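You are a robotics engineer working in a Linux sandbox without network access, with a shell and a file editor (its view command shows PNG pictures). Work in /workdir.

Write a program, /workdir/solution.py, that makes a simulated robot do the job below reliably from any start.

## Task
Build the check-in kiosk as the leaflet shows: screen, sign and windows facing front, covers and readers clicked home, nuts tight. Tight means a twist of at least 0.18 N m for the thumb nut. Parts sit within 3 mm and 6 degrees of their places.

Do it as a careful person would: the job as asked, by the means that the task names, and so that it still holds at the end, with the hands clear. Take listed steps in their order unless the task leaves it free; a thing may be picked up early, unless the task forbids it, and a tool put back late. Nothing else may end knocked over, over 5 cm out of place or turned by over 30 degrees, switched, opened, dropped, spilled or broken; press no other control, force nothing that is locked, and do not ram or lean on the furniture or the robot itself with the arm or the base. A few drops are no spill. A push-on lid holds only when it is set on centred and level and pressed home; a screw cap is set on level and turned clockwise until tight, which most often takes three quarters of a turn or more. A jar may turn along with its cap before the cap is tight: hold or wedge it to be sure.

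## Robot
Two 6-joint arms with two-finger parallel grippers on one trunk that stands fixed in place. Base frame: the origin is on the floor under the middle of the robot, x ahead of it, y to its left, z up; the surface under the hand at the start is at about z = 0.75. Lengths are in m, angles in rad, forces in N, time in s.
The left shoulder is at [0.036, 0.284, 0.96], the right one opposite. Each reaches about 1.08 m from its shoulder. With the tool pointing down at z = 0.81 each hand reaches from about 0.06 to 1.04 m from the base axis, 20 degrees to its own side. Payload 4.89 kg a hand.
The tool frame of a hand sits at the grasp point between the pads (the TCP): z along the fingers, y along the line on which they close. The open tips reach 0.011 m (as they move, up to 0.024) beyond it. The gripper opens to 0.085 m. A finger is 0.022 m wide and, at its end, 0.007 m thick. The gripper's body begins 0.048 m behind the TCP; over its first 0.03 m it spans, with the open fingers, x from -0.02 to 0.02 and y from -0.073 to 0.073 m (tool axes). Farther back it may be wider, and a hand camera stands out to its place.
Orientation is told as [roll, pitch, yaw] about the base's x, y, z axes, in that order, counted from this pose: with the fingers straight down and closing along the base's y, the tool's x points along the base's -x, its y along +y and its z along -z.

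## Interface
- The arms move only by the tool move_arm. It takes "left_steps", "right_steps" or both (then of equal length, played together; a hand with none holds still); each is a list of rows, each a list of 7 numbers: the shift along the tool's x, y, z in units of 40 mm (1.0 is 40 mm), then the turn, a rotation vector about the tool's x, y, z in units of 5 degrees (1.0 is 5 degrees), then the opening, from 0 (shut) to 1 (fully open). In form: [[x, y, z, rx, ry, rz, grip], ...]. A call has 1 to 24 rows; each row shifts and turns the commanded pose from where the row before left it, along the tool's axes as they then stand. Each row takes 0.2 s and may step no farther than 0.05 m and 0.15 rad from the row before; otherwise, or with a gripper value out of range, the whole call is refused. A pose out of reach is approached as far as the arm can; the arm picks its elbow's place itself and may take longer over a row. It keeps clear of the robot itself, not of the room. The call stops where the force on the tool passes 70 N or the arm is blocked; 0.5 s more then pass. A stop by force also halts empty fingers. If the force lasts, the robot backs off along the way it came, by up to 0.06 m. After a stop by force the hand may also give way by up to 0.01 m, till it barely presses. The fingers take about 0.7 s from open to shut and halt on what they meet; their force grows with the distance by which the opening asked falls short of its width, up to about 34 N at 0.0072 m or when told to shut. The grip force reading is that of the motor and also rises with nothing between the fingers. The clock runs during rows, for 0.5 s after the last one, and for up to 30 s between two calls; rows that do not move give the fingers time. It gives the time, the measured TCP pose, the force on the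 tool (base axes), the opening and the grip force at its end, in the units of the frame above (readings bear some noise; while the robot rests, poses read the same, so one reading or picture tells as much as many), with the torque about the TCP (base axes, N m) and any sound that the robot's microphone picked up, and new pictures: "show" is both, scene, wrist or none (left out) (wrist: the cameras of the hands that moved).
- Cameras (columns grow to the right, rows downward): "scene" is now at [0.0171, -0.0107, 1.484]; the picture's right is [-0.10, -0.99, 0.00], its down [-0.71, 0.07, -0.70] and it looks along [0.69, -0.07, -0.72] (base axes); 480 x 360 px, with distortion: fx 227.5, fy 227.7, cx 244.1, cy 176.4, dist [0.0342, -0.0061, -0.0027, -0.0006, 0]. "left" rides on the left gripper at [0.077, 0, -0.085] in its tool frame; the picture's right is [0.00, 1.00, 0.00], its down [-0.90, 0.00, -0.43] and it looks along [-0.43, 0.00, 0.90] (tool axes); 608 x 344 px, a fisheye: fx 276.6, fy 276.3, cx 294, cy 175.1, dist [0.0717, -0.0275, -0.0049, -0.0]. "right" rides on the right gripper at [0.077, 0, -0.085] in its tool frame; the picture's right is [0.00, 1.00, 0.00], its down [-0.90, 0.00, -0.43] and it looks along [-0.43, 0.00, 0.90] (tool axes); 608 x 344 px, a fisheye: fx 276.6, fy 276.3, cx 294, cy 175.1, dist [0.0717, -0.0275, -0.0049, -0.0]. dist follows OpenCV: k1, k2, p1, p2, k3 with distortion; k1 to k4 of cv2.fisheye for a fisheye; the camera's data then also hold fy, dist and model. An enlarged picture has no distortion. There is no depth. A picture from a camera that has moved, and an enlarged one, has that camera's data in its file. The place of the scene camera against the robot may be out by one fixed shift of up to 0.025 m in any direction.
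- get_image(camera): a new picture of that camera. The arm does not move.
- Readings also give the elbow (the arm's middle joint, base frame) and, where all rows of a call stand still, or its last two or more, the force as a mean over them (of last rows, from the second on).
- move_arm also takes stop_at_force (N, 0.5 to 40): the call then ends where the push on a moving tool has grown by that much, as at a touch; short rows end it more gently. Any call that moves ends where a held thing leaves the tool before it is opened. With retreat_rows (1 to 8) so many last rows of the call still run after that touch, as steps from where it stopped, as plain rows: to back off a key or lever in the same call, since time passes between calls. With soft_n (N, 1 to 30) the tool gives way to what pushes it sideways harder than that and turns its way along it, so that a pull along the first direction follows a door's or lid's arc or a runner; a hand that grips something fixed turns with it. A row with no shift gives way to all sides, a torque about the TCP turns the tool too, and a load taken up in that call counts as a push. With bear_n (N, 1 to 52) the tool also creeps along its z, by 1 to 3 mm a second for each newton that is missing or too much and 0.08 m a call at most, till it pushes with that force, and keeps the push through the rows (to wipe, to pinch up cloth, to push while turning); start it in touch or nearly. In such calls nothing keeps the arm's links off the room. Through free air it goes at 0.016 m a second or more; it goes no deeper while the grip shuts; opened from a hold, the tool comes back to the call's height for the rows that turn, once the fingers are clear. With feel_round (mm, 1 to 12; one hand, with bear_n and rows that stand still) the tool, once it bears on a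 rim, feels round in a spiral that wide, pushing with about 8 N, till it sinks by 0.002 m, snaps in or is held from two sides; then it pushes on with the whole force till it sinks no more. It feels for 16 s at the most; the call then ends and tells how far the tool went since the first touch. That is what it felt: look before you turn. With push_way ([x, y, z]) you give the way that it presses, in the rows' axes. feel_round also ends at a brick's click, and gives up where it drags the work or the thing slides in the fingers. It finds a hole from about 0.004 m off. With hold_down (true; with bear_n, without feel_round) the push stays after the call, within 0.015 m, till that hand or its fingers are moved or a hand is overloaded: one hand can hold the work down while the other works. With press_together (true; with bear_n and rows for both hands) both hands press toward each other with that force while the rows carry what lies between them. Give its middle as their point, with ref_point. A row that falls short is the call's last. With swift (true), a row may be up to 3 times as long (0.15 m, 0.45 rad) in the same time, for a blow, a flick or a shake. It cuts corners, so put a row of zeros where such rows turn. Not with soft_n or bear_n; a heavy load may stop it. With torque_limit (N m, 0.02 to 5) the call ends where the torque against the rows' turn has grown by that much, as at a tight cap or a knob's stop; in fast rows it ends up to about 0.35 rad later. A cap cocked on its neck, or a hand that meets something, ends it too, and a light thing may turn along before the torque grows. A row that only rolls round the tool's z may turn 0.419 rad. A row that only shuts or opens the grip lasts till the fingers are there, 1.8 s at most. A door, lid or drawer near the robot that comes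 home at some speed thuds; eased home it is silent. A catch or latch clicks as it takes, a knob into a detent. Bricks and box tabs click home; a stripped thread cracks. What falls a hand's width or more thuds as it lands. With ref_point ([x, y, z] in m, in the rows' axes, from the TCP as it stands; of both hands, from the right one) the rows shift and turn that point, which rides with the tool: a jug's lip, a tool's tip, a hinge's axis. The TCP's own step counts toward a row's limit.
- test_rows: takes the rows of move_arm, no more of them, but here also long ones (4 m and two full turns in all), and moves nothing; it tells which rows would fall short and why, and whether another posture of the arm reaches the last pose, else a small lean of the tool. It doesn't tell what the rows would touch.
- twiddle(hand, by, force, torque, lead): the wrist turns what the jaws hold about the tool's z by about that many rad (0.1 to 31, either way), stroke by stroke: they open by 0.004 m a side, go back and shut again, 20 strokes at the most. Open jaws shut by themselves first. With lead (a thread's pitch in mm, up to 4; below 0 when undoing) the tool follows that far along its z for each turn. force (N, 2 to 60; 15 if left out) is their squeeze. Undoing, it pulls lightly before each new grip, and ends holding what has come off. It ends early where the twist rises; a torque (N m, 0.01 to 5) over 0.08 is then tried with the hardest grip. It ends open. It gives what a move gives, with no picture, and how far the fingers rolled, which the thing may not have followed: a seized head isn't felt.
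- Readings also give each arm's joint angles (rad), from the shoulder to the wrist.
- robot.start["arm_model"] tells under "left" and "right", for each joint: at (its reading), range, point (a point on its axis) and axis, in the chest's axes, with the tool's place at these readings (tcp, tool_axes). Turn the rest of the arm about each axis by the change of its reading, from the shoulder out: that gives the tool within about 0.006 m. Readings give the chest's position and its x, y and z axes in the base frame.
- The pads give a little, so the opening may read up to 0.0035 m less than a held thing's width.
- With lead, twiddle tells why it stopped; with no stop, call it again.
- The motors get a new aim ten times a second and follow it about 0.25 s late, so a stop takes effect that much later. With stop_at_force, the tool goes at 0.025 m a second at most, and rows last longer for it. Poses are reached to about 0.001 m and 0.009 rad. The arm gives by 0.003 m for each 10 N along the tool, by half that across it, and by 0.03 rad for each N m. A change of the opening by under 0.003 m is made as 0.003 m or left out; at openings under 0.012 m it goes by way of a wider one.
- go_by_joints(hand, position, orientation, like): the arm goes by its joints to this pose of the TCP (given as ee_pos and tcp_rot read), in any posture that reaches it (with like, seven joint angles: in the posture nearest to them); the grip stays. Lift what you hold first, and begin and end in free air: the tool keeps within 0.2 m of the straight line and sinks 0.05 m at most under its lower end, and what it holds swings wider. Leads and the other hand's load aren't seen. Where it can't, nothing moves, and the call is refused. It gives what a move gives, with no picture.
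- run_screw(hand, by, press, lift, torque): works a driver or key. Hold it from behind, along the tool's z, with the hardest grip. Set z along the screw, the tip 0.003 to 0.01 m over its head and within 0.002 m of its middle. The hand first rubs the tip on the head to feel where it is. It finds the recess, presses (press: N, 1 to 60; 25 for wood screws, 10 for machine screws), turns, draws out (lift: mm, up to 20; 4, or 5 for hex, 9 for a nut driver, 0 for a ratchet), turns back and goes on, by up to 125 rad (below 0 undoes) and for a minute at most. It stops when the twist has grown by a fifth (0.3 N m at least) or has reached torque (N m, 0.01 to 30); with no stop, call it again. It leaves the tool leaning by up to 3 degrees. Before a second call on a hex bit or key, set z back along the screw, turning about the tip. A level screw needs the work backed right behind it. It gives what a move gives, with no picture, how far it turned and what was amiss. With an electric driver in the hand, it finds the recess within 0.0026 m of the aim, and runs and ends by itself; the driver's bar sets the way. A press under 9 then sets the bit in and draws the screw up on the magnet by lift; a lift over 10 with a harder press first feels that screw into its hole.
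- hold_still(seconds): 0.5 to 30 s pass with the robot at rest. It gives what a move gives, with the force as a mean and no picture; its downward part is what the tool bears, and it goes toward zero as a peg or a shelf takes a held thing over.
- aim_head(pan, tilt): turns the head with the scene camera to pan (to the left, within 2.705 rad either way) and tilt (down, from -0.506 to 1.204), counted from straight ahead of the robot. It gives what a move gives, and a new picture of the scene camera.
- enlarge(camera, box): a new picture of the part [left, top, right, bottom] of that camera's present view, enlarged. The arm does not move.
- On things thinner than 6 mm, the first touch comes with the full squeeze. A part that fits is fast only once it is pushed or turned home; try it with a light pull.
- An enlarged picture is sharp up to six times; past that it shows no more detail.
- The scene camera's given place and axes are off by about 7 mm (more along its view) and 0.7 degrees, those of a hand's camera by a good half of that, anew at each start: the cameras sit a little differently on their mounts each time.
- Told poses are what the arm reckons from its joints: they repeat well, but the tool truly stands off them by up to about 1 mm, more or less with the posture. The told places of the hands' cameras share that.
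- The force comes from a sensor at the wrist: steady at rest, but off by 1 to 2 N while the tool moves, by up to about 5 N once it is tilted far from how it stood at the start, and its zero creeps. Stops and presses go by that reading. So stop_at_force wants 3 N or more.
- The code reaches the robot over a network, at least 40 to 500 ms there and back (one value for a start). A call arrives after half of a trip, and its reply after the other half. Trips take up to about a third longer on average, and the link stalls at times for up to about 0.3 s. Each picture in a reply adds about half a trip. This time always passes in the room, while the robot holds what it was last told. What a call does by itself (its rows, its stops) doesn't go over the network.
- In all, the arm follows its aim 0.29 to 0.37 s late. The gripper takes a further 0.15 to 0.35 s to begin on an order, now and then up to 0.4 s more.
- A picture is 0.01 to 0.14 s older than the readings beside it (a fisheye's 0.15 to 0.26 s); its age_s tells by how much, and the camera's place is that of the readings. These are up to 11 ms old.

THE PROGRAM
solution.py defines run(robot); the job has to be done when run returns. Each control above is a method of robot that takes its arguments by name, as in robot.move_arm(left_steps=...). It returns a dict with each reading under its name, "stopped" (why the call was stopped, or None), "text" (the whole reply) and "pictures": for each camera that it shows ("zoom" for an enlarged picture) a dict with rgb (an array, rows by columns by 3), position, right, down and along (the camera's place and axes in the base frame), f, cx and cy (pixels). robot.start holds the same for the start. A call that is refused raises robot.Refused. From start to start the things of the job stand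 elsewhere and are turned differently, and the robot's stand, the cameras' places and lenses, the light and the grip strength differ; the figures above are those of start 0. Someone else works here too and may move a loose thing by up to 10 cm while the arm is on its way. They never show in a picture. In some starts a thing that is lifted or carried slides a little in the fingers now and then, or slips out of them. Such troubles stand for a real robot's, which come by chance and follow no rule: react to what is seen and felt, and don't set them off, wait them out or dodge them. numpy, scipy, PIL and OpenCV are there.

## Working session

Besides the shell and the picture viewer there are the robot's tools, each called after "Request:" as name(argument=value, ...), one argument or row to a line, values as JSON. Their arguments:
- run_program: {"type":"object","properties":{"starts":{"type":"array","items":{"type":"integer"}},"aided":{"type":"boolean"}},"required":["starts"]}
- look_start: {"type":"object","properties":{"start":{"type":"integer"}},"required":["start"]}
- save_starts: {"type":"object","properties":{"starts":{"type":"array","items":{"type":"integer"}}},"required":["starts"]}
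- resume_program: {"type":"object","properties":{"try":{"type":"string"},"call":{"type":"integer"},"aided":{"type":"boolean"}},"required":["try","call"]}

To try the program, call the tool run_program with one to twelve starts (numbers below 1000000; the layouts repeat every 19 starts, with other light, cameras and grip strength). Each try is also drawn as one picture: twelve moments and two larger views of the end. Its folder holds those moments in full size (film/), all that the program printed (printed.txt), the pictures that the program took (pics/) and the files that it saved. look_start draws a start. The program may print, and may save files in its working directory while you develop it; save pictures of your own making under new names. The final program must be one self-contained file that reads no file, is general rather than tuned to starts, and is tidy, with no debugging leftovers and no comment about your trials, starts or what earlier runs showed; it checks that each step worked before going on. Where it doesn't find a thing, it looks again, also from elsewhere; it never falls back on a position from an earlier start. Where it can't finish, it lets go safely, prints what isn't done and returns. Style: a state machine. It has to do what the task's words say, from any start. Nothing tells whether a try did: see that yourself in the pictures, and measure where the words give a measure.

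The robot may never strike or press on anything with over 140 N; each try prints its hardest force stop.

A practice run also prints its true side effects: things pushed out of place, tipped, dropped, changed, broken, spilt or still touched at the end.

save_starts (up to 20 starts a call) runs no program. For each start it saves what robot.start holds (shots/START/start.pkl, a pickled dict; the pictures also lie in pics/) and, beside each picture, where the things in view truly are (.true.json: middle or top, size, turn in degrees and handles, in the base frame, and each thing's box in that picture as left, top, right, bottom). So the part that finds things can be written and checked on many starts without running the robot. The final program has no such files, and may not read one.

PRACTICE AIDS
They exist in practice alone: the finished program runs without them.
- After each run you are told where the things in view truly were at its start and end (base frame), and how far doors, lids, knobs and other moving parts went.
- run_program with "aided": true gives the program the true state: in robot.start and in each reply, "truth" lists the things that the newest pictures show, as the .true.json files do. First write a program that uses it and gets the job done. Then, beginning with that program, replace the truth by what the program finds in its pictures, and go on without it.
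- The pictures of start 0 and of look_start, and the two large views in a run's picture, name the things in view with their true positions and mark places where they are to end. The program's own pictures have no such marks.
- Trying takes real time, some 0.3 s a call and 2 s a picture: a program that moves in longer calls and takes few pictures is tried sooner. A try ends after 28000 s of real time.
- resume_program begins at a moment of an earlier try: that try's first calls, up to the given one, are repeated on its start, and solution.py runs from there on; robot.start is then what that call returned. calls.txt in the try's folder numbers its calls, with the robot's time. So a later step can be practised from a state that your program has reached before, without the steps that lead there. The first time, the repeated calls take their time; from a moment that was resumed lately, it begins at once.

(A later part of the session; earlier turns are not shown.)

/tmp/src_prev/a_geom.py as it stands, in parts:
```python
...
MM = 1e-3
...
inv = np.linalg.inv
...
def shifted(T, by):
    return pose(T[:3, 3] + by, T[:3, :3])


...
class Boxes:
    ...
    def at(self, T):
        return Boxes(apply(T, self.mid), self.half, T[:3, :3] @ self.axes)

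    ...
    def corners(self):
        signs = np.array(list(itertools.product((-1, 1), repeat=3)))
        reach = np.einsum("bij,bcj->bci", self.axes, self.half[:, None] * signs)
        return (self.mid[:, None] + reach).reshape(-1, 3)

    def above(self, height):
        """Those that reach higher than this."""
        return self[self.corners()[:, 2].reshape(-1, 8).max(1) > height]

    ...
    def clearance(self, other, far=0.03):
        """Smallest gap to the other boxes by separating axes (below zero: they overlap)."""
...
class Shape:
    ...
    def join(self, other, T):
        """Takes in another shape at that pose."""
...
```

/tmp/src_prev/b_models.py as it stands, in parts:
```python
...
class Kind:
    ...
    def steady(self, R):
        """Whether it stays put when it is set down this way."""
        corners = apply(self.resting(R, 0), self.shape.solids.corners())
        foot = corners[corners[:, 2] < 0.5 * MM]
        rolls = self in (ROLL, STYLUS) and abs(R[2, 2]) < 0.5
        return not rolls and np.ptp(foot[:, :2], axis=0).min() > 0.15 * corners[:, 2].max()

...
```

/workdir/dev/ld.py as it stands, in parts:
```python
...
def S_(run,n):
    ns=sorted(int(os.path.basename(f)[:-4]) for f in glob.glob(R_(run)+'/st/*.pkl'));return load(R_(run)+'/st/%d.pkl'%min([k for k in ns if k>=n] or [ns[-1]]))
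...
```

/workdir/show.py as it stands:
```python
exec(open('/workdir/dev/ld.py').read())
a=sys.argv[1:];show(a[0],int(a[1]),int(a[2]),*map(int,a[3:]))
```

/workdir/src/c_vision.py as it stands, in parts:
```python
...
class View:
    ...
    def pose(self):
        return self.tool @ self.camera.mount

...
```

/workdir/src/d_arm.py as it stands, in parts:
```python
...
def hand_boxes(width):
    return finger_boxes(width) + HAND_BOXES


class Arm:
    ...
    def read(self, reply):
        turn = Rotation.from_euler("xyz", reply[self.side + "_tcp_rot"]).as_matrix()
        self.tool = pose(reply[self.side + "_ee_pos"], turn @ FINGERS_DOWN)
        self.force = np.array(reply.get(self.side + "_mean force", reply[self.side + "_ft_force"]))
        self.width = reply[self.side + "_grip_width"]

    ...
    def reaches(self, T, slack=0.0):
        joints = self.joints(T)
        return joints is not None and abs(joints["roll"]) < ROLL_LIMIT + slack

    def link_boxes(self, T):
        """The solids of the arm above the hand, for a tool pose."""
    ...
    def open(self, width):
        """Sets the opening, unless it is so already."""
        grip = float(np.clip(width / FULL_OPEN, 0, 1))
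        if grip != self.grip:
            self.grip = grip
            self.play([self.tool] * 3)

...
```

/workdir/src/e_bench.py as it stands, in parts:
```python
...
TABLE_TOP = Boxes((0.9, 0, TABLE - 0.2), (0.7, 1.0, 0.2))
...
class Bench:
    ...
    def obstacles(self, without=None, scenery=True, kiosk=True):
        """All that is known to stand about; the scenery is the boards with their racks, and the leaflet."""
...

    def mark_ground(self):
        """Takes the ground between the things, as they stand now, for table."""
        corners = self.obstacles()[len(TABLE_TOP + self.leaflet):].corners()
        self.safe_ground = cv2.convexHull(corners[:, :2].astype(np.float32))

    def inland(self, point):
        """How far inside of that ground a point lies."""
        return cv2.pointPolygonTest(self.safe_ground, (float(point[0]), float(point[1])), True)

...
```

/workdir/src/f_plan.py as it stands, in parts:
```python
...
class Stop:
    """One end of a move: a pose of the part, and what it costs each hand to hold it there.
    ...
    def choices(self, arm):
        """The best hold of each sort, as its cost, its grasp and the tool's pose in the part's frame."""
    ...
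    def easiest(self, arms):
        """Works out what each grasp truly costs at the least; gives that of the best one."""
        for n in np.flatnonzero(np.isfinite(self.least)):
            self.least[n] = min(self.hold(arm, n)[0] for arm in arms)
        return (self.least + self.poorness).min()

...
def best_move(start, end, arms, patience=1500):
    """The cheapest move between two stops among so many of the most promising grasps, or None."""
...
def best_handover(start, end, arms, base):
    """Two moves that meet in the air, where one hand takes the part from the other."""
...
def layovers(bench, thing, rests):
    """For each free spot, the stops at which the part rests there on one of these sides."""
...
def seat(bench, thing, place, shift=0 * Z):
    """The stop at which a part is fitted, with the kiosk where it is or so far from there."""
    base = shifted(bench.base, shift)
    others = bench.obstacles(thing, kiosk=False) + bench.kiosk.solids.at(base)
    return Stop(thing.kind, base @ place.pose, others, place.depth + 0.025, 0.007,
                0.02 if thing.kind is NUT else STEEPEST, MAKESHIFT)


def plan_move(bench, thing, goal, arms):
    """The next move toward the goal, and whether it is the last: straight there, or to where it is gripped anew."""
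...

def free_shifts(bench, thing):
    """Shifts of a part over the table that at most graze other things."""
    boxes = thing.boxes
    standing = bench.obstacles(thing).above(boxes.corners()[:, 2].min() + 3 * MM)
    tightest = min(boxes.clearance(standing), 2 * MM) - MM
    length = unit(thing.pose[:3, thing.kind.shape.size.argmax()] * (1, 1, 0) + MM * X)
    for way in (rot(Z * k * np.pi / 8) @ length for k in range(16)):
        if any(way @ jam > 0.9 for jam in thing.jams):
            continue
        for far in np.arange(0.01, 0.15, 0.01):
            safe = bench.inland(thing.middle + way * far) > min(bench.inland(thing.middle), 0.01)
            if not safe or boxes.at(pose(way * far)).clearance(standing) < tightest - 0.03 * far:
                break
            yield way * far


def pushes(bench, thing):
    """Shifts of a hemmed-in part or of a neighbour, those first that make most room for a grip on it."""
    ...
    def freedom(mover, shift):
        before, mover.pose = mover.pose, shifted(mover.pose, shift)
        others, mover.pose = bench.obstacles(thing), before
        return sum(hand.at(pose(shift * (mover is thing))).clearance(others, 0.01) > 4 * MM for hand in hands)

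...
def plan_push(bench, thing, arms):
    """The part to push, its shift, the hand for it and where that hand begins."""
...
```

Request:
run_program(
  starts=[69,70,71,72,73,74],
  aided=true,
)

```text
start 69: the program ran to its end; ended at 3236 s after 1089 calls; force stops 0; side effects: none; picture: runs/053_start69/film.png
truly, at the start (base frame, m): kiosk base middle [0.756, 0.057, 0.772], turned 78.0 degrees; ballast block middle [0.518, -0.237, 0.764], turned -112.0 degrees; ballast block middle [0.651, -0.373, 0.774], turned 178.0 degrees; power pack middle [0.526, -0.155, 0.764], turned 101.0 degrees; frame post middle [0.765, 0.458, 0.845], turned -90.0 degrees; frame post middle [0.765, 0.266, 0.845], turned -90.0 degrees; tablet sill middle [0.628, 0.54, 0.758], turned -8.0 degrees; check-in tablet middle [0.83, 0.362, 0.811], turned -90.0 degrees; frame rail middle [0.703, 0.362, 0.769], turned -90.0 degrees; header sign middle [0.765, 0.362, 0.782], turned -90.0 degrees; label roll middle [0.586, -0.441, 0.764], turned -28.0 degrees; stylus holder middle [0.831, -0.373, 0.779], turned 15.0 degrees; stylus middle [0.817, -0.187, 0.806], turned -90.0 degrees; ballast cover middle [0.585, 0.362, 0.777], turned -90.0 degrees; thumb nut middle [0.593, -0.222, 0.766], turned -90.0 degrees; thumb nut middle [0.593, -0.302, 0.766], turned -90.0 degrees
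truly, at the end (base frame, m): kiosk base middle [0.724, 0.065, 0.772], turned 78.0 degrees; ballast block middle [0.644, 0.011, 0.779], turned -102.0 degrees; ballast block middle [0.673, 0.148, 0.779], turned -102.0 degrees; power pack middle [0.658, 0.079, 0.779], turned 78.0 degrees; frame post middle [0.743, 0.155, 0.85], turned -103.0 degrees; frame post middle [0.705, -0.025, 0.85], turned -102.0 degrees; tablet sill middle [0.724, 0.064, 0.8], turned -102.0 degrees; check-in tablet middle [0.724, 0.064, 0.86], turned 78.0 degrees; frame rail middle [0.724, 0.065, 0.924], turned 78.0 degrees; header sign middle [0.724, 0.064, 0.949], turned 78.0 degrees; label roll middle [0.77, -0.04, 0.783], turned 159.0 degrees; stylus holder middle [0.81, 0.148, 0.784], turned -12.0 degrees; stylus middle [0.871, 0.04, 0.755], turned -9.0 degrees; ballast cover middle [0.658, 0.079, 0.782], turned 78.0 degrees; thumb nut middle [0.705, -0.025, 0.933], turned -134.0 degrees; thumb nut middle [0.743, 0.155, 0.933], turned -107.0 degrees
Not done: stylus
['148 ballast block LO PL AP GR LI LO PL AP GR LI CA LA LO PL AP GR LI CA AL EN PR RE CH ', '678 orange reader LO PL AP GR LI CA CA LO PL AP GR LI CA LA LO PL DR LO PL AP GR LI CA AL EN PR RE CH ']
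['drop ballas', 'drop thumb ', 'drop stylus', 'drop blue r', 'drop stylus'] ['736 MOVED kiosk base [0.724, 0.065, 0.772] from [0.756, 0.057, 0.772]', '736 MOVED ballast block [0.643, 0.011, 0.779] from [0.704, 0.14, 0.779]', '736 MOVED ballast block [0.673, 0.148, 0.779] from [0.643, 0.011, 0.779]', '736 MOVED power pack [0.658, 0.079, 0.779] from [0.689, 0.072, 0.779]']
END t=3235 real=2788 cpu=837

start 70: the program ran to its end; ended at 2935 s after 1009 calls; force stops 0; side effects: none; picture: runs/053_start70/film.png
truly, at the start (base frame, m): kiosk base middle [0.69, -0.042, 0.772], turned -91.0 degrees; ballast block middle [0.522, -0.481, 0.774], turned -170.0 degrees; ballast block middle [0.532, -0.098, 0.765], turned 104.0 degrees; power pack middle [0.606, -0.361, 0.774], turned 0.0 degrees; frame post middle [0.716, 0.337, 0.845], turned -89.0 degrees; frame post middle [0.72, 0.145, 0.845], turned -89.0 degrees; tablet sill middle [0.603, 0.239, 0.767], turned -89.0 degrees; check-in tablet middle [0.783, 0.242, 0.811], turned -89.0 degrees; frame rail middle [0.656, 0.24, 0.769], turned -89.0 degrees; header sign middle [0.718, 0.241, 0.782], turned -89.0 degrees; label roll middle [0.599, -0.29, 0.773], turned -97.0 degrees; stylus holder middle [0.819, -0.208, 0.77], turned 173.0 degrees; stylus middle [0.767, -0.287, 0.806], turned -90.0 degrees; ballast cover middle [0.521, 0.234, 0.777], turned 99.0 degrees; thumb nut middle [0.543, -0.322, 0.766], turned -90.0 degrees; thumb nut middle [0.543, -0.402, 0.766], turned -90.0 degrees
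truly, at the end (base frame, m): kiosk base middle [0.69, -0.042, 0.772], turned -91.0 degrees; ballast block middle [0.757, -0.113, 0.779], turned -91.0 degrees; ballast block middle [0.759, 0.027, 0.779], turned 89.0 degrees; power pack middle [0.758, -0.043, 0.779], turned -91.0 degrees; frame post middle [0.688, -0.133, 0.85], turned 89.0 degrees; frame post middle [0.692, 0.05, 0.85], turned -91.0 degrees; tablet sill middle [0.69, -0.042, 0.8], turned -91.0 degrees; check-in tablet middle [0.69, -0.041, 0.86], turned -91.0 degrees; frame rail middle [0.69, -0.042, 0.924], turned -91.0 degrees; header sign middle [0.69, -0.042, 0.949], turned -91.0 degrees; label roll middle [0.627, 0.054, 0.783], turned -96.0 degrees; stylus holder middle [0.622, -0.14, 0.784], turned 179.0 degrees; stylus middle [0.623, -0.14, 0.815], turned -146.0 degrees; ballast cover middle [0.758, -0.043, 0.782], turned 89.0 degrees; thumb nut middle [0.692, 0.05, 0.933], turned -115.0 degrees; thumb nut middle [0.688, -0.133, 0.933], turned 1.0 degrees
['102 power pack LO PL AP LO SE LO PL AP GR LI CA SE LO PL AP GR LI CA LA LO PL AP GR LI CA AL EN PR RE CH ', '240 ballast block LO PL AP GR LI CA LO PL AP GR LI CA CA SE LO PL AP GR LI CA AL EN PR RE CH ', '519 thumb nut LO PL AP GR LO PL AP GR LO PL AP GR LO PL AP GR LI CA LO PL AP GR LO PL AP GR LO PL AP GR LI CA AL EN TI CH ', '629 thumb nut LO SE LO PL AP GR LI CA LO PL AP GR LI CA LA LO PL AP GR LI CA LA LO PL AP GR LI CA AL EN TI CH ']
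['drop power ', '199 OFF power pack [-0.8  0.4  0.7] tilt 179/0', '202 OFF power pack [-0.2 -0.5  0.6] tilt 179/0', 'drop ballas', 'drop thumb ', 'drop thumb ', 'drop stylus', 'drop blue r', 'drop stylus'] ['110 MOVED power pack [0.599, -0.453, 0.774] from [0.606, -0.361, 0.774]', '146 MOVED power pack [0.761, -0.202, 0.771] from [0.599, -0.453, 0.774]', '271 MOVED ballast block [0.572, -0.424, 0.774] from [0.759, 0.027, 0.779]', '271 MOVED thumb nut [0.527, -0.352, 0.766] from [0.543, -0.402, 0.766]']
END t=2934 real=2571 cpu=649

start 71: the program ran to its end; ended at 846 s after 374 calls; force stops 0; side effects: none; picture: runs/053_start71/film.png
truly, at the start (base frame, m): kiosk base middle [0.601, -0.122, 0.772], turned 100.0 degrees; ballast block middle [0.541, -0.633, 0.765], turned 94.0 degrees; ballast block middle [0.43, -0.378, 0.769], turned -128.0 degrees; power pack middle [0.671, -0.312, 0.769], turned -32.0 degrees; frame post middle [0.665, 0.258, 0.845], turned -90.0 degrees; frame post middle [0.665, 0.066, 0.845], turned -90.0 degrees; tablet sill middle [0.425, 0.163, 0.758], turned -93.0 degrees; check-in tablet middle [0.73, 0.162, 0.811], turned -90.0 degrees; frame rail middle [0.603, 0.162, 0.769], turned -90.0 degrees; header sign middle [0.665, 0.162, 0.782], turned -90.0 degrees; label roll middle [0.554, -0.396, 0.773], turned -168.0 degrees; stylus holder middle [0.748, -0.3, 0.77], turned 125.0 degrees; stylus middle [0.717, -0.387, 0.806], turned -90.0 degrees; ballast cover middle [0.485, 0.162, 0.777], turned -90.0 degrees; thumb nut middle [0.493, -0.422, 0.766], turned -90.0 degrees; thumb nut middle [0.476, -0.479, 0.766], turned -23.0 degrees
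truly, at the end (base frame, m): kiosk base middle [0.601, -0.122, 0.772], turned 100.0 degrees; ballast block middle [0.541, -0.633, 0.765], turned 94.0 degrees; ballast block middle [0.13, -0.164, 0.061], turned -27.0 degrees; power pack middle [0.534, -0.133, 0.779], turned 99.0 degrees; frame post middle [0.665, 0.258, 0.845], turned -90.0 degrees; frame post middle [0.665, 0.066, 0.845], turned -90.0 degrees; tablet sill middle [0.425, 0.163, 0.758], turned -93.0 degrees; check-in tablet middle [0.73, 0.162, 0.811], turned -90.0 degrees; frame rail middle [0.603, 0.162, 0.769], turned -90.0 degrees; header sign middle [0.665, 0.162, 0.782], turned -90.0 degrees; label roll middle [0.554, -0.396, 0.773], turned -168.0 degrees; stylus holder middle [0.748, -0.3, 0.77], turned 125.0 degrees; stylus middle [0.717, -0.387, 0.806], turned -90.0 degrees; ballast cover middle [0.485, 0.162, 0.777], turned -90.0 degrees; thumb nut middle [0.493, -0.422, 0.766], turned -90.0 degrees; thumb nut middle [0.476, -0.479, 0.766], turned -23.0 degrees
Not done: ballast block, ballast block, ballast cover, post, post, sill, tablet, rail, thumb nut, thumb nut, sign, stylus holder, label roll, orange reader, blue reader, printer cover, stylus
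[]
['121 OFF power pack [-0.4 -0.5  0.3] tilt 179/0', '124 OFF power pack [-0.3 -1.  -0.6] tilt 179/0', 'drop ballas'] ['157 MOVED ballast block [0.13, -0.164, 0.061] from [0.43, -0.378, 0.769]']
END t=846 real=1583 cpu=610

start 72: the program ran to its end; ended at 2865 s after 1004 calls; force stops 0; side effects: none; picture: runs/053_start72/film.png
truly, at the start (base frame, m): kiosk base middle [0.811, -0.116, 0.772], turned -90.0 degrees; ballast block middle [0.674, -0.236, 0.765], turned 83.0 degrees; ballast block middle [0.579, -0.463, 0.77], turned -17.0 degrees; power pack middle [0.671, -0.655, 0.765], turned -35.0 degrees; frame post middle [0.815, 0.258, 0.845], turned -90.0 degrees; frame post middle [0.815, 0.066, 0.845], turned -90.0 degrees; tablet sill middle [0.628, -0.099, 0.758], turned 63.0 degrees; check-in tablet middle [0.88, 0.162, 0.811], turned -90.0 degrees; frame rail middle [0.753, 0.162, 0.769], turned -90.0 degrees; header sign middle [0.815, 0.162, 0.782], turned -90.0 degrees; label roll middle [0.751, -0.613, 0.764], turned 17.0 degrees; stylus holder middle [0.896, -0.324, 0.779], turned 171.0 degrees; stylus middle [0.861, -0.341, 0.806], turned -88.0 degrees; ballast cover middle [0.635, 0.162, 0.777], turned -90.0 degrees; thumb nut middle [0.639, -0.383, 0.766], turned -88.0 degrees; thumb nut middle [0.641, -0.463, 0.766], turned -88.0 degrees
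truly, at the end (base frame, m): kiosk base middle [0.811, -0.116, 0.772], turned -90.0 degrees; ballast block middle [0.879, -0.046, 0.779], turned 90.0 degrees; ballast block middle [0.879, -0.186, 0.779], turned 91.0 degrees; frame post middle [0.811, -0.207, 0.85], turned -90.0 degrees; frame post middle [0.811, -0.024, 0.85], turned -90.0 degrees; tablet sill middle [0.811, -0.116, 0.8], turned 90.0 degrees; check-in tablet middle [0.811, -0.115, 0.86], turned -90.0 degrees; frame rail middle [0.811, -0.116, 0.924], turned -90.0 degrees; header sign middle [0.811, -0.116, 0.949], turned -90.0 degrees; label roll middle [0.745, -0.021, 0.783], turned 52.0 degrees; stylus holder middle [0.746, -0.216, 0.784], turned -179.0 degrees; stylus middle [0.746, -0.215, 0.815], turned -19.0 degrees; ballast cover middle [0.879, -0.116, 0.782], turned -90.0 degrees; thumb nut middle [0.811, -0.024, 0.933], turned -79.0 degrees; thumb nut middle [0.811, -0.207, 0.933], turned -77.0 degrees; printer cover middle [0.745, -0.022, 0.784], turned -90.0 degrees
['100 power pack LO PL AP LO SE LO PL AP GR LI CA SE LO PL AP GR LI CA LA LO PL AP GR LI CA AL EN PR RE CH ', '702 stylus holder LO SE LO PL AP GR LI CA LA LO PL AP GR LI CA AL EN PR RE CH ', '821 orange reader LO PL AP GR LI CA LO SE LO PL AP GR LI CA LA LO PL AP GR LI CA AL EN PR RE CH ']
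['drop power ', 'drop ballas', 'drop ballas', 'drop rail', 'drop thumb ', 'drop sign', 'drop label ', 'drop orange'] ['107 MOVED power pack [0.721, -0.706, 0.765] from [0.671, -0.655, 0.765]', '142 MOVED power pack [0.843, -0.195, 0.778] from [0.721, -0.706, 0.765]', '217 MOVED ballast block [0.754, -0.153, 0.79] from [0.579, -0.463, 0.77]', '279 MOVED ballast block [0.808, -0.279, 0.768] from [0.579, -0.463, 0.77]']
END t=2865 real=2748 cpu=894

start 73: the program ran to its end; ended at 2808 s after 923 calls; force stops 0; side effects: none; picture: runs/053_start73/film.png
truly, at the start (base frame, m): kiosk base middle [0.745, -0.046, 0.772], turned -84.0 degrees; ballast block middle [0.724, -0.521, 0.764], turned -173.0 degrees; ballast block middle [0.572, -0.511, 0.769], turned 47.0 degrees; power pack middle [0.602, -0.253, 0.774], turned 70.0 degrees; frame post middle [0.765, 0.358, 0.845], turned -90.0 degrees; frame post middle [0.765, 0.166, 0.845], turned -90.0 degrees; tablet sill middle [0.654, 0.326, 0.767], turned -90.0 degrees; check-in tablet middle [0.83, 0.262, 0.811], turned -90.0 degrees; frame rail middle [0.703, 0.262, 0.769], turned -90.0 degrees; header sign middle [0.765, 0.262, 0.782], turned -90.0 degrees; label roll middle [0.654, -0.452, 0.773], turned 168.0 degrees; stylus holder middle [0.997, -0.439, 0.77], turned 138.0 degrees; stylus middle [0.817, -0.287, 0.806], turned -90.0 degrees; ballast cover middle [0.592, 0.228, 0.777], turned -91.0 degrees; thumb nut middle [0.604, -0.339, 0.766], turned 28.0 degrees; thumb nut middle [0.593, -0.402, 0.766], turned -90.0 degrees
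truly, at the end (base frame, m): kiosk base middle [0.745, -0.046, 0.772], turned -84.0 degrees; ballast block middle [0.804, 0.031, 0.779], turned 97.0 degrees; ballast block middle [0.82, -0.108, 0.779], turned 97.0 degrees; power pack middle [0.812, -0.039, 0.779], turned 97.0 degrees; frame post middle [0.755, -0.137, 0.85], turned 96.0 degrees; frame post middle [0.734, 0.045, 0.85], turned -84.0 degrees; tablet sill middle [0.745, -0.047, 0.8], turned -84.0 degrees; check-in tablet middle [0.744, -0.046, 0.86], turned -83.0 degrees; frame rail middle [0.745, -0.047, 0.924], turned -83.0 degrees; header sign middle [0.745, -0.046, 0.949], turned -83.0 degrees; label roll middle [0.669, 0.039, 0.783], turned -167.0 degrees; stylus holder middle [0.691, -0.153, 0.784], turned 97.0 degrees; stylus middle [0.691, -0.154, 0.816], turned -57.0 degrees; ballast cover middle [0.812, -0.039, 0.782], turned -84.0 degrees; thumb nut middle [0.734, 0.045, 0.933], turned 65.0 degrees; thumb nut middle [0.755, -0.137, 0.933], turned -47.0 degrees
['731 orange reader LO PL AP GR LI LO PL AP GR LI CA LA LO PL AP GR LI CA AL EN PR RE CH ']
['drop power ', 'drop ballas', 'drop thumb ', '519 OFF thumb nut [-0.9  1.   2.2] tilt 0/1', 'drop thumb ', 'drop stylus', 'drop blue r', 'drop stylus'] ['119 MOVED power pack [0.769, -0.081, 0.779] from [0.602, -0.253, 0.774]', '231 MOVED ballast block [0.587, -0.529, 0.765] from [0.572, -0.511, 0.769]', '553 MOVED thumb nut [0.683, -0.253, 0.766] from [0.593, -0.402, 0.766]']
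END t=2807 real=2358 cpu=541

start 74: the program ran to its end; ended at 2661 s after 870 calls; force stops 0; side effects: none; picture: runs/053_start74/film.png
truly, at the start (base frame, m): kiosk base middle [0.754, 0.002, 0.772], turned -88.0 degrees; ballast block middle [0.56, -0.03, 0.765], turned -171.0 degrees; ballast block middle [0.603, -0.084, 0.765], turned 0.0 degrees; power pack middle [0.528, -0.228, 0.769], turned 59.0 degrees; frame post middle [0.769, 0.397, 0.845], turned -90.0 degrees; frame post middle [0.768, 0.206, 0.845], turned -90.0 degrees; tablet sill middle [0.653, 0.302, 0.767], turned -90.0 degrees; check-in tablet middle [0.833, 0.301, 0.811], turned -90.0 degrees; frame rail middle [0.706, 0.302, 0.769], turned -90.0 degrees; header sign middle [0.768, 0.301, 0.782], turned -90.0 degrees; label roll middle [0.628, -0.498, 0.764], turned 97.0 degrees; stylus holder middle [0.781, -0.23, 0.779], turned -57.0 degrees; stylus middle [0.817, -0.237, 0.806], turned -90.0 degrees; ballast cover middle [0.588, 0.303, 0.777], turned -90.0 degrees; thumb nut middle [0.593, -0.272, 0.766], turned -90.0 degrees; thumb nut middle [0.593, -0.352, 0.766], turned -90.0 degrees
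truly, at the end (base frame, m): kiosk base middle [0.754, 0.002, 0.772], turned -88.0 degrees; ballast block middle [0.824, -0.066, 0.779], turned 92.0 degrees; ballast block middle [0.821, 0.074, 0.779], turned -88.0 degrees; power pack middle [0.822, 0.004, 0.779], turned -89.0 degrees; frame post middle [0.757, -0.09, 0.85], turned 91.0 degrees; frame post middle [0.751, 0.094, 0.85], turned -89.0 degrees; tablet sill middle [0.754, 0.002, 0.8], turned 92.0 degrees; check-in tablet middle [0.754, 0.002, 0.86], turned -88.0 degrees; frame rail middle [0.754, 0.002, 0.924], turned 92.0 degrees; header sign middle [0.754, 0.002, 0.949], turned -88.0 degrees; label roll middle [0.686, 0.094, 0.783], turned 129.0 degrees; stylus holder middle [0.691, -0.1, 0.784], turned -88.0 degrees; stylus middle [0.691, -0.1, 0.815], turned -80.0 degrees; ballast cover middle [0.822, 0.004, 0.782], turned 92.0 degrees; thumb nut middle [0.751, 0.094, 0.933], turned -120.0 degrees; thumb nut middle [0.757, -0.09, 0.933], turned -108.0 degrees
['221 ballast block LO PL AP GR LI LO PL AP GR LI CA LA LO PL AP GR LI CA AL EN PR RE CH ', '372 sill LO PL AP GR LI CA SE LO PL AP GR LI CA LA LO PL AP GR LI CA AL TH PR RE CH ', '691 orange reader LO PL AP GR LI CA LA LO PL AP GR LI CA LA LO PL AP GR LI CA AL EN PR RE CH ']
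['drop power ', '175 OFF power pack [ 1.6 -2.  -0.1] tilt 179/0', '273 OFF ballast block [ 2.3 -1.2  0.3] tilt 179/179', 'drop sill', 'drop stylus'] ['120 MOVED power pack [0.624, -0.15, 0.764] from [0.528, -0.228, 0.769]', '390 MOVED tablet sill [0.669, 0.163, 0.758] from [0.653, 0.302, 0.767]']
END t=2660 real=2328 cpu=572
```

```bash
cd /workdir; echo == 69; awk '/==== stylus t/{f=1} f' runs/053_start69/log.txt | cut -c1-150; echo == 71; awk '/==== ballast block/{f=1} f' runs/053_start71/log.txt | cut -c1-150 | head -16; echo == 70;  awk '/==== thumb nut/{f=1} /==== sign/{f=0} f' runs/053_start70/log.txt | cut -c1-120 | head -64
```

```text
== 69
860 NEXT ==== stylus t=2599 real=2225 cpu=550
860 LOOK [ 0.2  0.3 -0.7] [ -0.1  -0.8 -10.9]
866 PLAN left cost 1.6 w 9 tilt 14 15 final True
866 LOOK [-0.7  0.1  0.5] [  0.   -0.  -18.2]
872 PLAN left cost 1.4 w 9 tilt 15 15 final True
872 APPROACH [0.1 0.1 0.3] [-0.   0.  -9.2]
875 GRASP 
878 LIFT 
    #881 move  h=nan F=[-1.4 -0.  -0.7] M=[ 0.05 -0.17  0.08] w=29.5  thud
    DROPPED at [0.822 0.095 0.932]
879 CARRY 
    885 MOVED stylus [0.871, 0.04, 0.755] from [0.817, -0.187, 0.806]
882 SEARCH found [0.87  0.039 0.756] up [-0.231  0.973  0.   ]
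898 LOOK [ 0.4  0.3 -1.3] [ -2.  -13.2  -0. ]
903 PLAN 
903 PUSH 
903 SEARCH found [0.859 0.035 0.778] up [0.281 0.825 0.49 ]
903 LOOK [ 11.1   5.  -23.1] [  98.8   29.1 -136.9]
907 PLAN 
907 PUSH 
907 SEARCH found [0.87  0.04  0.756] up [-0.072  0.997 -0.017]
930 LOOK [ 0.8 -0.1 -1.5] [-1.6 -4.  -0.4]
935 PLAN 
935 PUSH 
935 SEARCH found [0.862 0.038 0.767] up [ 0.009  0.949 -0.314]
935 LOOK [  8.3   1.8 -12.5] [-18.3   1.5 -11.8]
941 PLAN 
941 PUSH 
941 SEARCH found [0.859 0.034 0.783] up [ 0.067  0.801 -0.595]
1006 LOOK [ 11.3   6.2 -29.1] [-24.1  91.4  19.7]
1012 PLAN 
1012 PUSH 
1012 SEARCH found [0.871 0.039 0.754] up [-0.026  1.     0.012]
1078 LOOK [-0.6  0.7  1. ] [ 0.5 -1.6  0.3]
1083 PLAN 
1083 PUSH 
1083 SEARCH found [0.86  0.031 0.773] up [0.054 0.967 0.248]
1083 LOOK [ 10.6   9.  -18.5] [14.7 -0.3  8.4]
1087 PLAN 
1087 PUSH 
1087 SEARCH 
1087 GIVE_UP 
1087 FINISH 
== 71
134 NEXT ==== ballast block t=237 real=755 cpu=222
134 LOOK [-0.4 -1.3 -0.6] [ 1.6 -0.3 -1. ]
139 PLAN left cost 1.3 w 28 tilt 27 0 final True
139 LOOK [-0.5 -0.5  0.7] [ 0.1 -2.1  0.7]
144 PLAN left cost 1.1 w 28 tilt 28 0 final True
144 APPROACH [-0.1 -0.  -0.3] [ 0.5  1.3 -0. ]
147 GRASP 
150 LIFT 
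    #153 move  h=nan F=[ 1.4  0.3 -0.6] M=[-0.05  0.2  -0.06] w=48.5  thud, thud, thud
    DROPPED at [ 0.474 -0.29   0.873]
151 CARRY 
    157 MOVED ballast block [0.13, -0.164, 0.061] from [0.43, -0.378, 0.769]
154 SEARCH found [ 0.381 -0.076  0.787] up [-0.75   0.088 -0.655]
167 LOOK 
173 SEARCH found [0.546 0.016 0.778] up [-0.972  0.146 -0.186]
201 LOOK 
== 70
519 NEXT ==== thumb nut t=1320 real=1555 cpu=456
519 LOOK [-0.1 -0.3 -1. ] [ 0.4 -1.  32. ]
524 PLAN right cost 0.9 w 27 tilt 0 0 final True
524 APPROACH [0.  0.1 0. ] [-0.  -0.   6.5]
    #529 move stop_at_force=6 h=nan F=[-0.8  1.  -0.9] M=[-0.19 -0.15  0.02] w=39.0 9 (right hand): TOUCH's line, as far
527 GRASP 
531 LOOK [-0.  -0.2  0.1] [  0.    0.  -23.1]
536 PLAN right cost 0.8 w 27 tilt 0 0 final True
536 APPROACH [ 0.1 -0.1  0.1] [ -0.   -0.  -11.4]
    #541 move stop_at_force=6 h=nan F=[-0.3  1.6 -0.7] M=[-0.26 -0.1   0.02] w=39.0 9 (right hand): TOUCH's line, as far
539 GRASP 
543 LOOK [ 0.1  0.1 -0.2] [ 0.   0.  27.6]
548 PLAN right cost 0.9 w 27 tilt 0 0 final True
548 APPROACH [-0.  0.  0.] [-0.   0.   1.7]
    #553 move stop_at_force=6 h=nan F=[-1.7  1.9 -0.4] M=[-0.21 -0.14 -0.01] w=39.0 11 (right hand): TOUCH's line, as fa
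551 GRASP 
555 LOOK [-0.2  0.3  0.2] [ 0.   0.  39.5]
560 PLAN right cost 0.8 w 27 tilt 0 0 final True
560 APPROACH [ 0.  -0.2  0. ] [-0.  0. -2.]
563 GRASP 
566 LIFT 
    DROPPED at [ 0.543 -0.322  0.862]
567 CARRY 
570 LOOK [ 0.9 -1.3 -0.2] [-0.  -0.  15.1]
575 PLAN right cost 0.9 w 27 tilt 0 0 final True
575 APPROACH [-0.  -0.1  0. ] [-0.  -0.  -9.3]
    #580 move stop_at_force=6 h=nan F=[-1.2  1.6 -0.8] M=[-0.23 -0.17  0.03] w=39.0 10 (right hand): TOUCH's line, as fa
578 GRASP 
582 LOOK [-0.1  0.   0.2] [-0.  0. 34.]
587 PLAN right cost 0.8 w 27 tilt 0 0 final True
587 APPROACH [ 0. -0.  0.] [ 0.  -0.   6.2]
    #592 move stop_at_force=6 h=nan F=[-1.6  1.6 -0.6] M=[-0.18 -0.2   0.01] w=39.0 10 (right hand): TOUCH's line, as fa
590 GRASP 
594 LOOK [ 0.   0.1 -0.2] [ 0.  -0.  35.7]
599 PLAN right cost 0.9 w 27 tilt 0 0 final True
599 APPROACH [ 0.  -0.1  0. ] [-0.   0.   6.4]
602 GRASP 
605 LIFT 
606 CARRY 
    follow 0.66>0.68/53 0.26>0.56/55 [ 0.3  0.4 -1. ] [-0.  -0.9  0. ] kiosk 0.68/644 0.77/340
    follow 0.72>0.79/51 0.55>0.58/56 [ 0.1 -0.4 -0.2] [-0.   0.2  0. ] kiosk 0.64/121 0.76/337
608 ALIGN  base [ 0.1 -0.2 -0.4] [ 0.  -0.   0.1]
    #618 move  h=6.2 F=[-1.1  0.6 -1.9] M=[-0.41 -0.34  0.01] w=25.9  
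617 ENTER 
    #619 move  h=5.8 F=[-1.3  1.2 -1.8] M=[-0.22 -0.19  0.01] w=38.1  
    #620 move  h=6.5 F=[-1.2  1.6 -1.2] M=[-0.21 -0.17 -0.01] w=38.1  
    #621 move  h=6.4 F=[-1.3  1.7 -1.2] M=[-0.24 -0.16  0.  ] w=25.9  
    #622 twid by=31 h=5.2 F=[-1.2  1.2 -1.5] M=[-0.18 -0.12  0.01] w=39.0  
    #623 twid by=31 h=2.7 F=[-1.2  1.4 -1.5] M=[-0.23 -0.09  0.  ] w=39.0  
    #624 twid by=31 h=2.0 F=[-1.4  1.5 -1.6] M=[-0.26 -0.17 -0.01] w=38.7 the twist at the wrist rose to the torque aske
    #625 move  h=nan F=[-1.3  1.6 -1.6] M=[-0.27 -0.16 -0.01] w=35.2  
    #626 move  h=nan F=[-1.3  1.4 -1.6] M=[-0.24 -0.17 -0.01] w=35.2  
618 TIGHTEN 
    in_place True [ 0.7  0.4 -0.6] [ 0.   0.4 -0.4]
626 CHECK  base [ 0.   0.1 -0.2] [-0. -0. -0.]
629 NEXT ==== thumb nut t=1730 real=1749 cpu=471
629 LOOK 
634 SEARCH found [ 0.527 -0.351  0.766] up [-0.04  -0.015 -0.999]
646 LOOK [-0.  -0.5  0.1] [-0.2 -2.5 31.1]
650 PLAN right cost 6.7 w 27 tilt 52 37 final False
650 APPROACH [ 0.2 -0.1 -0.2] [ 0.   0.  11.3]
653 GRASP 
656 LIFT 
    DROPPED at [ 0.539 -0.399  0.862]
```

View /workdir/runs/053_start71/film/11_846s.png

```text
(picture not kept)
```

```bash
cd /workdir; cat > dev/t10.py <<'E'
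exec(open('/workdir/dev/ld.py').read())
for run,n in ((sys.argv[1],int(sys.argv[2])),):
    job,st=S_(run,n);b,th=job.bench,job.thing;arms=(job.arm,job.arm.other);kind=th.kind
    print(st,kind.name,'in base frame',(inv(b.base)@shifted(th.pose,th.pose[:3,:3]@kind.shape.mid)).round(3),th.pose)
    others=b.obstacles(th);start=Stop(kind,th.pose,others);goal=seat(b,th,job.place);t0=time.time()
    print('start',start.easiest(arms),'goal',goal.easiest(arms),np.isfinite(start.least).sum(),np.isfinite(goal.least).sum())
    for arm in arms:
        for nm,s in (('start',start),('goal',goal)):
            print(arm.side,nm,len(s.choices(arm)),' '.join('%.1f:%s@%d'%(c,(T[:3,2]).round(1),T[2,3]*1e3) for c,n,T in s.choices(arm)[:10]))
    rests=[R for R in kind.rests() if kind.steady(R)];print([R[2] for R in rests])
    for stops in layovers(b,th,rests):
        firsts = [move for stop in stops if (move := best_move(start, stop, arms, 150))]
        lasts = {stop: move for stop in stops if (move := best_move(stop, goal, arms, 150))}
        print(len(stops),len(firsts),len(lasts),time.time()-t0)
    print(best_handover(start,goal,arms,b.base),len(list(free_shifts(b,th))),len(pushes(b,th)),b.inland(th.middle),b.leaflet.mid)
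E
OMP_NUM_THREADS=1 python dev/t10.py 053_start69 903; python show.py 053_start69 898 903 400 3
```

```text
State.PLAN stylus in base frame [[ 0.057 -0.002 -0.998  0.006]
 [-0.998 -0.001 -0.057 -0.148]
 [-0.001  1.    -0.002  0.005]
 [ 0.     0.     0.     1.   ]] [[ 0.988 -0.    -0.155  0.877]
 [-0.155 -0.    -0.988  0.087]
 [ 0.     1.    -0.     0.755]
 [ 0.     0.     0.     1.   ]]
start inf goal 0.5745643896429321 0 760
left start 0 
left goal 19 0.6:[ 0.1  0.1 -1. ]@83 0.7:[-0.2  0.1 -1. ]@72 0.7:[-0.2  0.1 -1. ]@78 0.8:[ 0.1  0.1 -1. ]@86 0.8:[-0.2  0.1 -1. ]@72 0.8:[-0.2  0.1 -1. ]@78 0.8:[ 0.1  0.1 -1. ]@72 1.2:[ 0.1  0.2 -1. ]@85 1.3:[-0.2  0.1 -1. ]@85 1.9:[-0.7  0.  -0.7]@80
right start 0 
right goal 14 2.1:[ 0.4  0.2 -0.9]@70 2.1:[ 0.4  0.3 -0.9]@70 2.2:[ 0.5  0.3 -0.8]@69 2.1:[ 0.5  0.3 -0.8]@69 2.1:[ 0.6  0.4 -0.7]@80 2.2:[ 0.6  0.4 -0.7]@83 2.1:[ 0.6  0.4 -0.7]@80 2.2:[ 0.6  0.4 -0.7]@83 2.3:[ 0.7  0.4 -0.6]@78 2.3:[ 0.7  0.4 -0.6]@78
[]
0 0 0 12.373033285140991
0 0 0 12.373058795928955
0 0 0 12.373064517974854
0 0 0 12.373069286346436
None 58 0 0.010862024277842643 [[0.984 0.054 0.886]]
```

View /workdir/v/a.png

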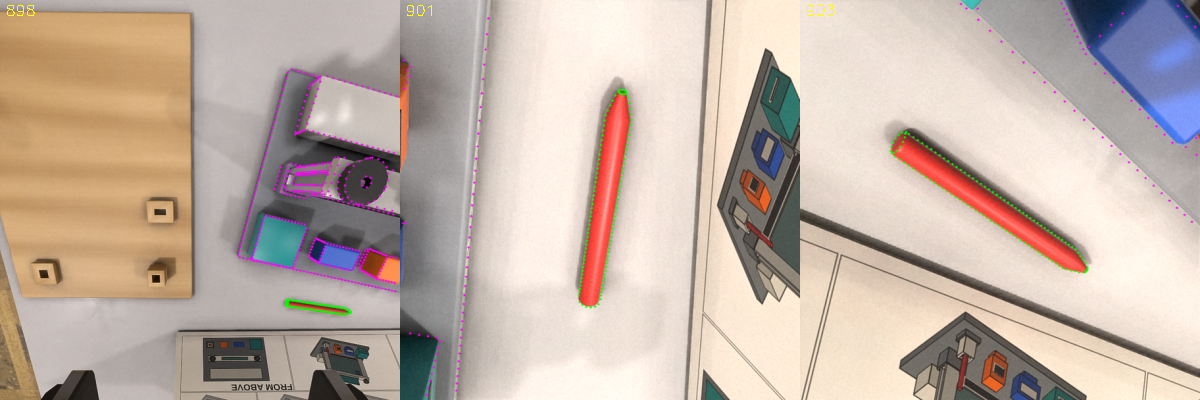

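```bash
cd /workdir; cat > dev/t14.py <<'E'
exec(open('/workdir/dev/ld.py').read())
job,st=S_('053_start69',903);b,th=job.bench,job.thing;arms=(job.arm,job.arm.other);kind=th.kind
others=b.obstacles(th);start=Stop(kind,th.pose,others)
print(b.leaflet.corners().round(3))
rows=[]
for s,n in np.argwhere(np.isfinite(start.tilt_cost)):
    tool=start.tools[s,n];hand=hand_boxes(start.widths[n]+start.opening)
    K=b.kiosk.solids.at(b.base)
    for arm in arms:
        if arm.reaches(tool):
            r=[hand.at(tool).clearance(x)*1e3 for x in (TABLE_TOP,b.leaflet,K)]+[arm.link_boxes(tool).clearance(x)*1e3 for x in (b.leaflet,K)]
            rows.append((min(r[0]+3,r[1],r[2],r[3]-6,r[4]-6),arm.side,np.round(r,1),tool[:3,2].round(2),tool[:3,0].round(2)))
print(len(rows))
for r in sorted(rows,key=lambda r:-r[0])[:8]: print(r)
E
OMP_NUM_THREADS=1 python dev/t14.py
```

```text
[[ 0.889  0.292  0.753]
 [ 1.051  0.295  1.031]
 [ 0.91   0.292  0.741]
 [ 1.071  0.295  1.019]
 [ 0.897 -0.188  0.752]
 [ 1.058 -0.185  1.031]
 [ 0.918 -0.187  0.74 ]
 [ 1.079 -0.185  1.019]]
40
(np.float64(-0.481404357135602), 'right', array([ 1.1, -0.5,  8.1, 30. , 24.1]), array([ 0.02,  0.13, -0.99]), array([0.15, 0.98, 0.13]))
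(np.float64(-0.4814043571356089), 'right', array([ 1.1, -0.5,  8.1, 30. , 24.1]), array([ 0.02,  0.13, -0.99]), array([-0.15, -0.98, -0.13]))
(np.float64(-0.8854552577584106), 'left', array([ 1.8, -0.9,  8.1, 30. ,  5.9]), array([ 0.02,  0.13, -0.99]), array([-0.15, -0.98, -0.13]))
(np.float64(-0.8854552577584106), 'right', array([ 1.8, -0.9,  8.1, 30. , 24.6]), array([ 0.02,  0.13, -0.99]), array([-0.15, -0.98, -0.13]))
(np.float64(-0.8854552577584591), 'left', array([ 1.8, -0.9,  8.1, 30. ,  5.9]), array([ 0.02,  0.13, -0.99]), array([0.15, 0.98, 0.13]))
(np.float64(-0.8854552577584591), 'right', array([ 1.8, -0.9,  8.1, 30. , 24.6]), array([ 0.02,  0.13, -0.99]), array([0.15, 0.98, 0.13]))
(np.float64(-1.2860964759048112), 'left', array([ 1.1, -0.5,  8.1, 30. ,  4.7]), array([ 0.02,  0.13, -0.99]), array([0.15, 0.98, 0.13]))
(np.float64(-1.28609647590483), 'left', array([ 1.1, -0.5,  8.1, 30. ,  4.7]), array([ 0.02,  0.13, -0.99]), array([-0.15, -0.98, -0.13]))
```

```bash
cd /workdir; python - <<'E'
def sub(p,a,b):
    s=open(p).read(); assert s.count(a)==1,(a,s.count(a)); open(p,'w').write(s.replace(a,b))
f='src/f_plan.py'
sub(f,'''def free_shifts(bench, thing):
    """Shifts of a part over the table that at most graze other things."""
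    boxes = thing.boxes
    standing = bench.obstacles(thing).above(boxes.corners()[:, 2].min() + 3 * MM)
''','''def free_shifts(bench, thing):
    """Shifts of a part over the table that at most graze other things."""
    boxes, standing = thing.boxes, bench.beside(thing)
''')
sub(f,"        others, mover.pose = bench.obstacles(thing), before\n","        others, mover.pose = bench.beside(thing), before\n")
sub('src/e_bench.py','''    def mark_ground(self):''','''    def beside(self, thing):
        """The obstacles that rise above a thing's foot."""
        return self.obstacles(thing).above(thing.boxes.corners()[:, 2].min() + 3 * MM)

    def mark_ground(self):''')
E
cat > dev/t15.py <<'E'
exec(open('/workdir/dev/ld.py').read())
job,st=S_(sys.argv[1],int(sys.argv[2]));b,th=job.bench,job.thing;arms=(job.arm,job.arm.other);kind=th.kind
for k in range(3):
    t0=time.time();m,f=plan_move(b,th,seat(b,th,job.place),arms)
    print(m and (m.cost,m.arm.side,m.end.pose[2,:3],m.sequel),f,time.time()-t0)
    if m: break
    print(len(list(free_shifts(b,th))),len(pushes(b,th)));p=plan_push(b,th,arms);print(p and (p[0].kind.name,p[1],p[3]),time.time()-t0)
    if not p: break
    p[0].pose=shifted(p[0].pose,p[1])
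E
OMP_NUM_THREADS=1 python dev/t15.py 053_start69 903; cat dev/t5.py
```

```text
None False 15.385187149047852
58 23
('stylus', array([-0.017, -0.109,  0.   ]), array([[-0.988,  0.154,  0.   ,  0.876],
       [ 0.154,  0.988,  0.   ,  0.1  ],
       [ 0.   ,  0.   , -1.   ,  0.777],
       [ 0.   ,  0.   ,  0.   ,  1.   ]])) 17.06902527809143
None False 14.102245569229126
64 9
('stylus', array([-0.006,  0.008,  0.   ]), array([[-0.807, -0.59 ,  0.   ,  0.871],
       [-0.59 ,  0.807,  0.   , -0.094],
       [ 0.   ,  0.   , -1.   ,  0.777],
       [ 0.   ,  0.   ,  0.   ,  1.   ]])) 14.84647250175476
None False 12.996618032455444
69 0
None 13.608550071716309
# plan from random fallen poses
exec(open('/workdir/dev/ld.py').read())
rng=np.random.default_rng(int(sys.argv[1]));names=sys.argv[2].split(',');N=int(sys.argv[3])
for name in names:
  for it in range(N):
    run=rng.choice(['022_start11','022_start4','022_start6','022_start9','020_start2','021_start15'])
    n=[int(l.split()[0]) for l in open(R_(run)+'/log.txt') if '==== '+name+' t' in l]
    if not n: continue
    job,st=S_(run,n[0]+1);b=job.bench;thing=job.thing;k=thing.kind
    for a in job.arms: a.tool=a.parked
    rests=[R for R in k.rests() if k.steady(R) or k.round]
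    while True:
        i=rng.integers(len(rests));p=np.r_[b.base[:2,3]*rng.random()+0,0]*0
        s=rng.random();p[:2]=b.base[:2,3]*s+thing.middle[:2]*(1-s)+rng.normal(0,.05,2)
        R=rot(Z*rng.uniform(0,7))@rests[i]
        ok=False
        for h in (0,BOARD,.014):
            T=shifted(k.resting(R,TABLE+h),p)
            if k.shape.solids.at(T).clearance(b.obstacles(thing))>-.0008: ok=True;break
        if ok: break
    thing.pose=T;t=time.time();arms=sorted(job.arms,key=lambda a:norm(a.shoulder-thing.middle))
    m,final=plan_move(b,thing,seat(b,thing,job.place),arms)
    s='%s %s up %s at %s room %.0f: %.1fs '%(run,name,rests[i][2].round(),thing.middle.round(2),1e3*k.shape.solids.at(shifted(T,.01*Z)).clearance(b.obstacles(thing)[b.obstacles(thing).corners()[:,2].reshape(-1,8).max(1)>T[2,3]+.012]),time.time()-t)
    tl=lambda T:np.degrees(angle(T[:3,2],-Z))
    if m is None: s+='NONE'
    else:
        s+='%s cost %.1f w %d tilt %d %d %s'%(m.arm.side,m.cost,m.width*1e3,tl(m.pick),tl(m.put),'direct' if final else 'hand' if m.sequel else 'lay up %s'%m.end.pose[2,:3].round())
        if m.sequel: s+=' at %s give %s take %s w %d tilt %d %d'%(m.end.pose[:3,3].round(2),(apply(inv(m.end.pose)@m.put,.02*Z)*1e3).round(),(apply(inv(m.end.pose)@m.sequel.pick,.02*Z)*1e3).round(),m.sequel.width*1e3,tl(m.sequel.pick),tl(m.sequel.put))
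    print(s,flush=True)
```

```bash
cd /workdir && ls && wc -l src/*.py && cat build.sh dev.sh && df -h . | tail -1 && free -m
```

```text
__pycache__
build.sh
dev
dev.sh
mont.py
pics
runs
shots
show.py
solution.py
src
start0
v
   258 src/a_geom.py
   243 src/b_models.py
   477 src/c_vision.py
   171 src/d_arm.py
   140 src/e_bench.py
   441 src/f_plan.py
   650 src/g_task.py
  2380 total
cat /workdir/src/*.py > /workdir/solution.py
cd /workdir; cat src/*.py dev/dbg.py > solution.py; echo "$1" >> solution.py; python -m py_compile solution.py
/dev/vda        252G   38G   44G  47% /
               total        used        free      shared  buff/cache   available
Mem:            3984         405        3179          13         665        3579
Swap:              0           0           0
```

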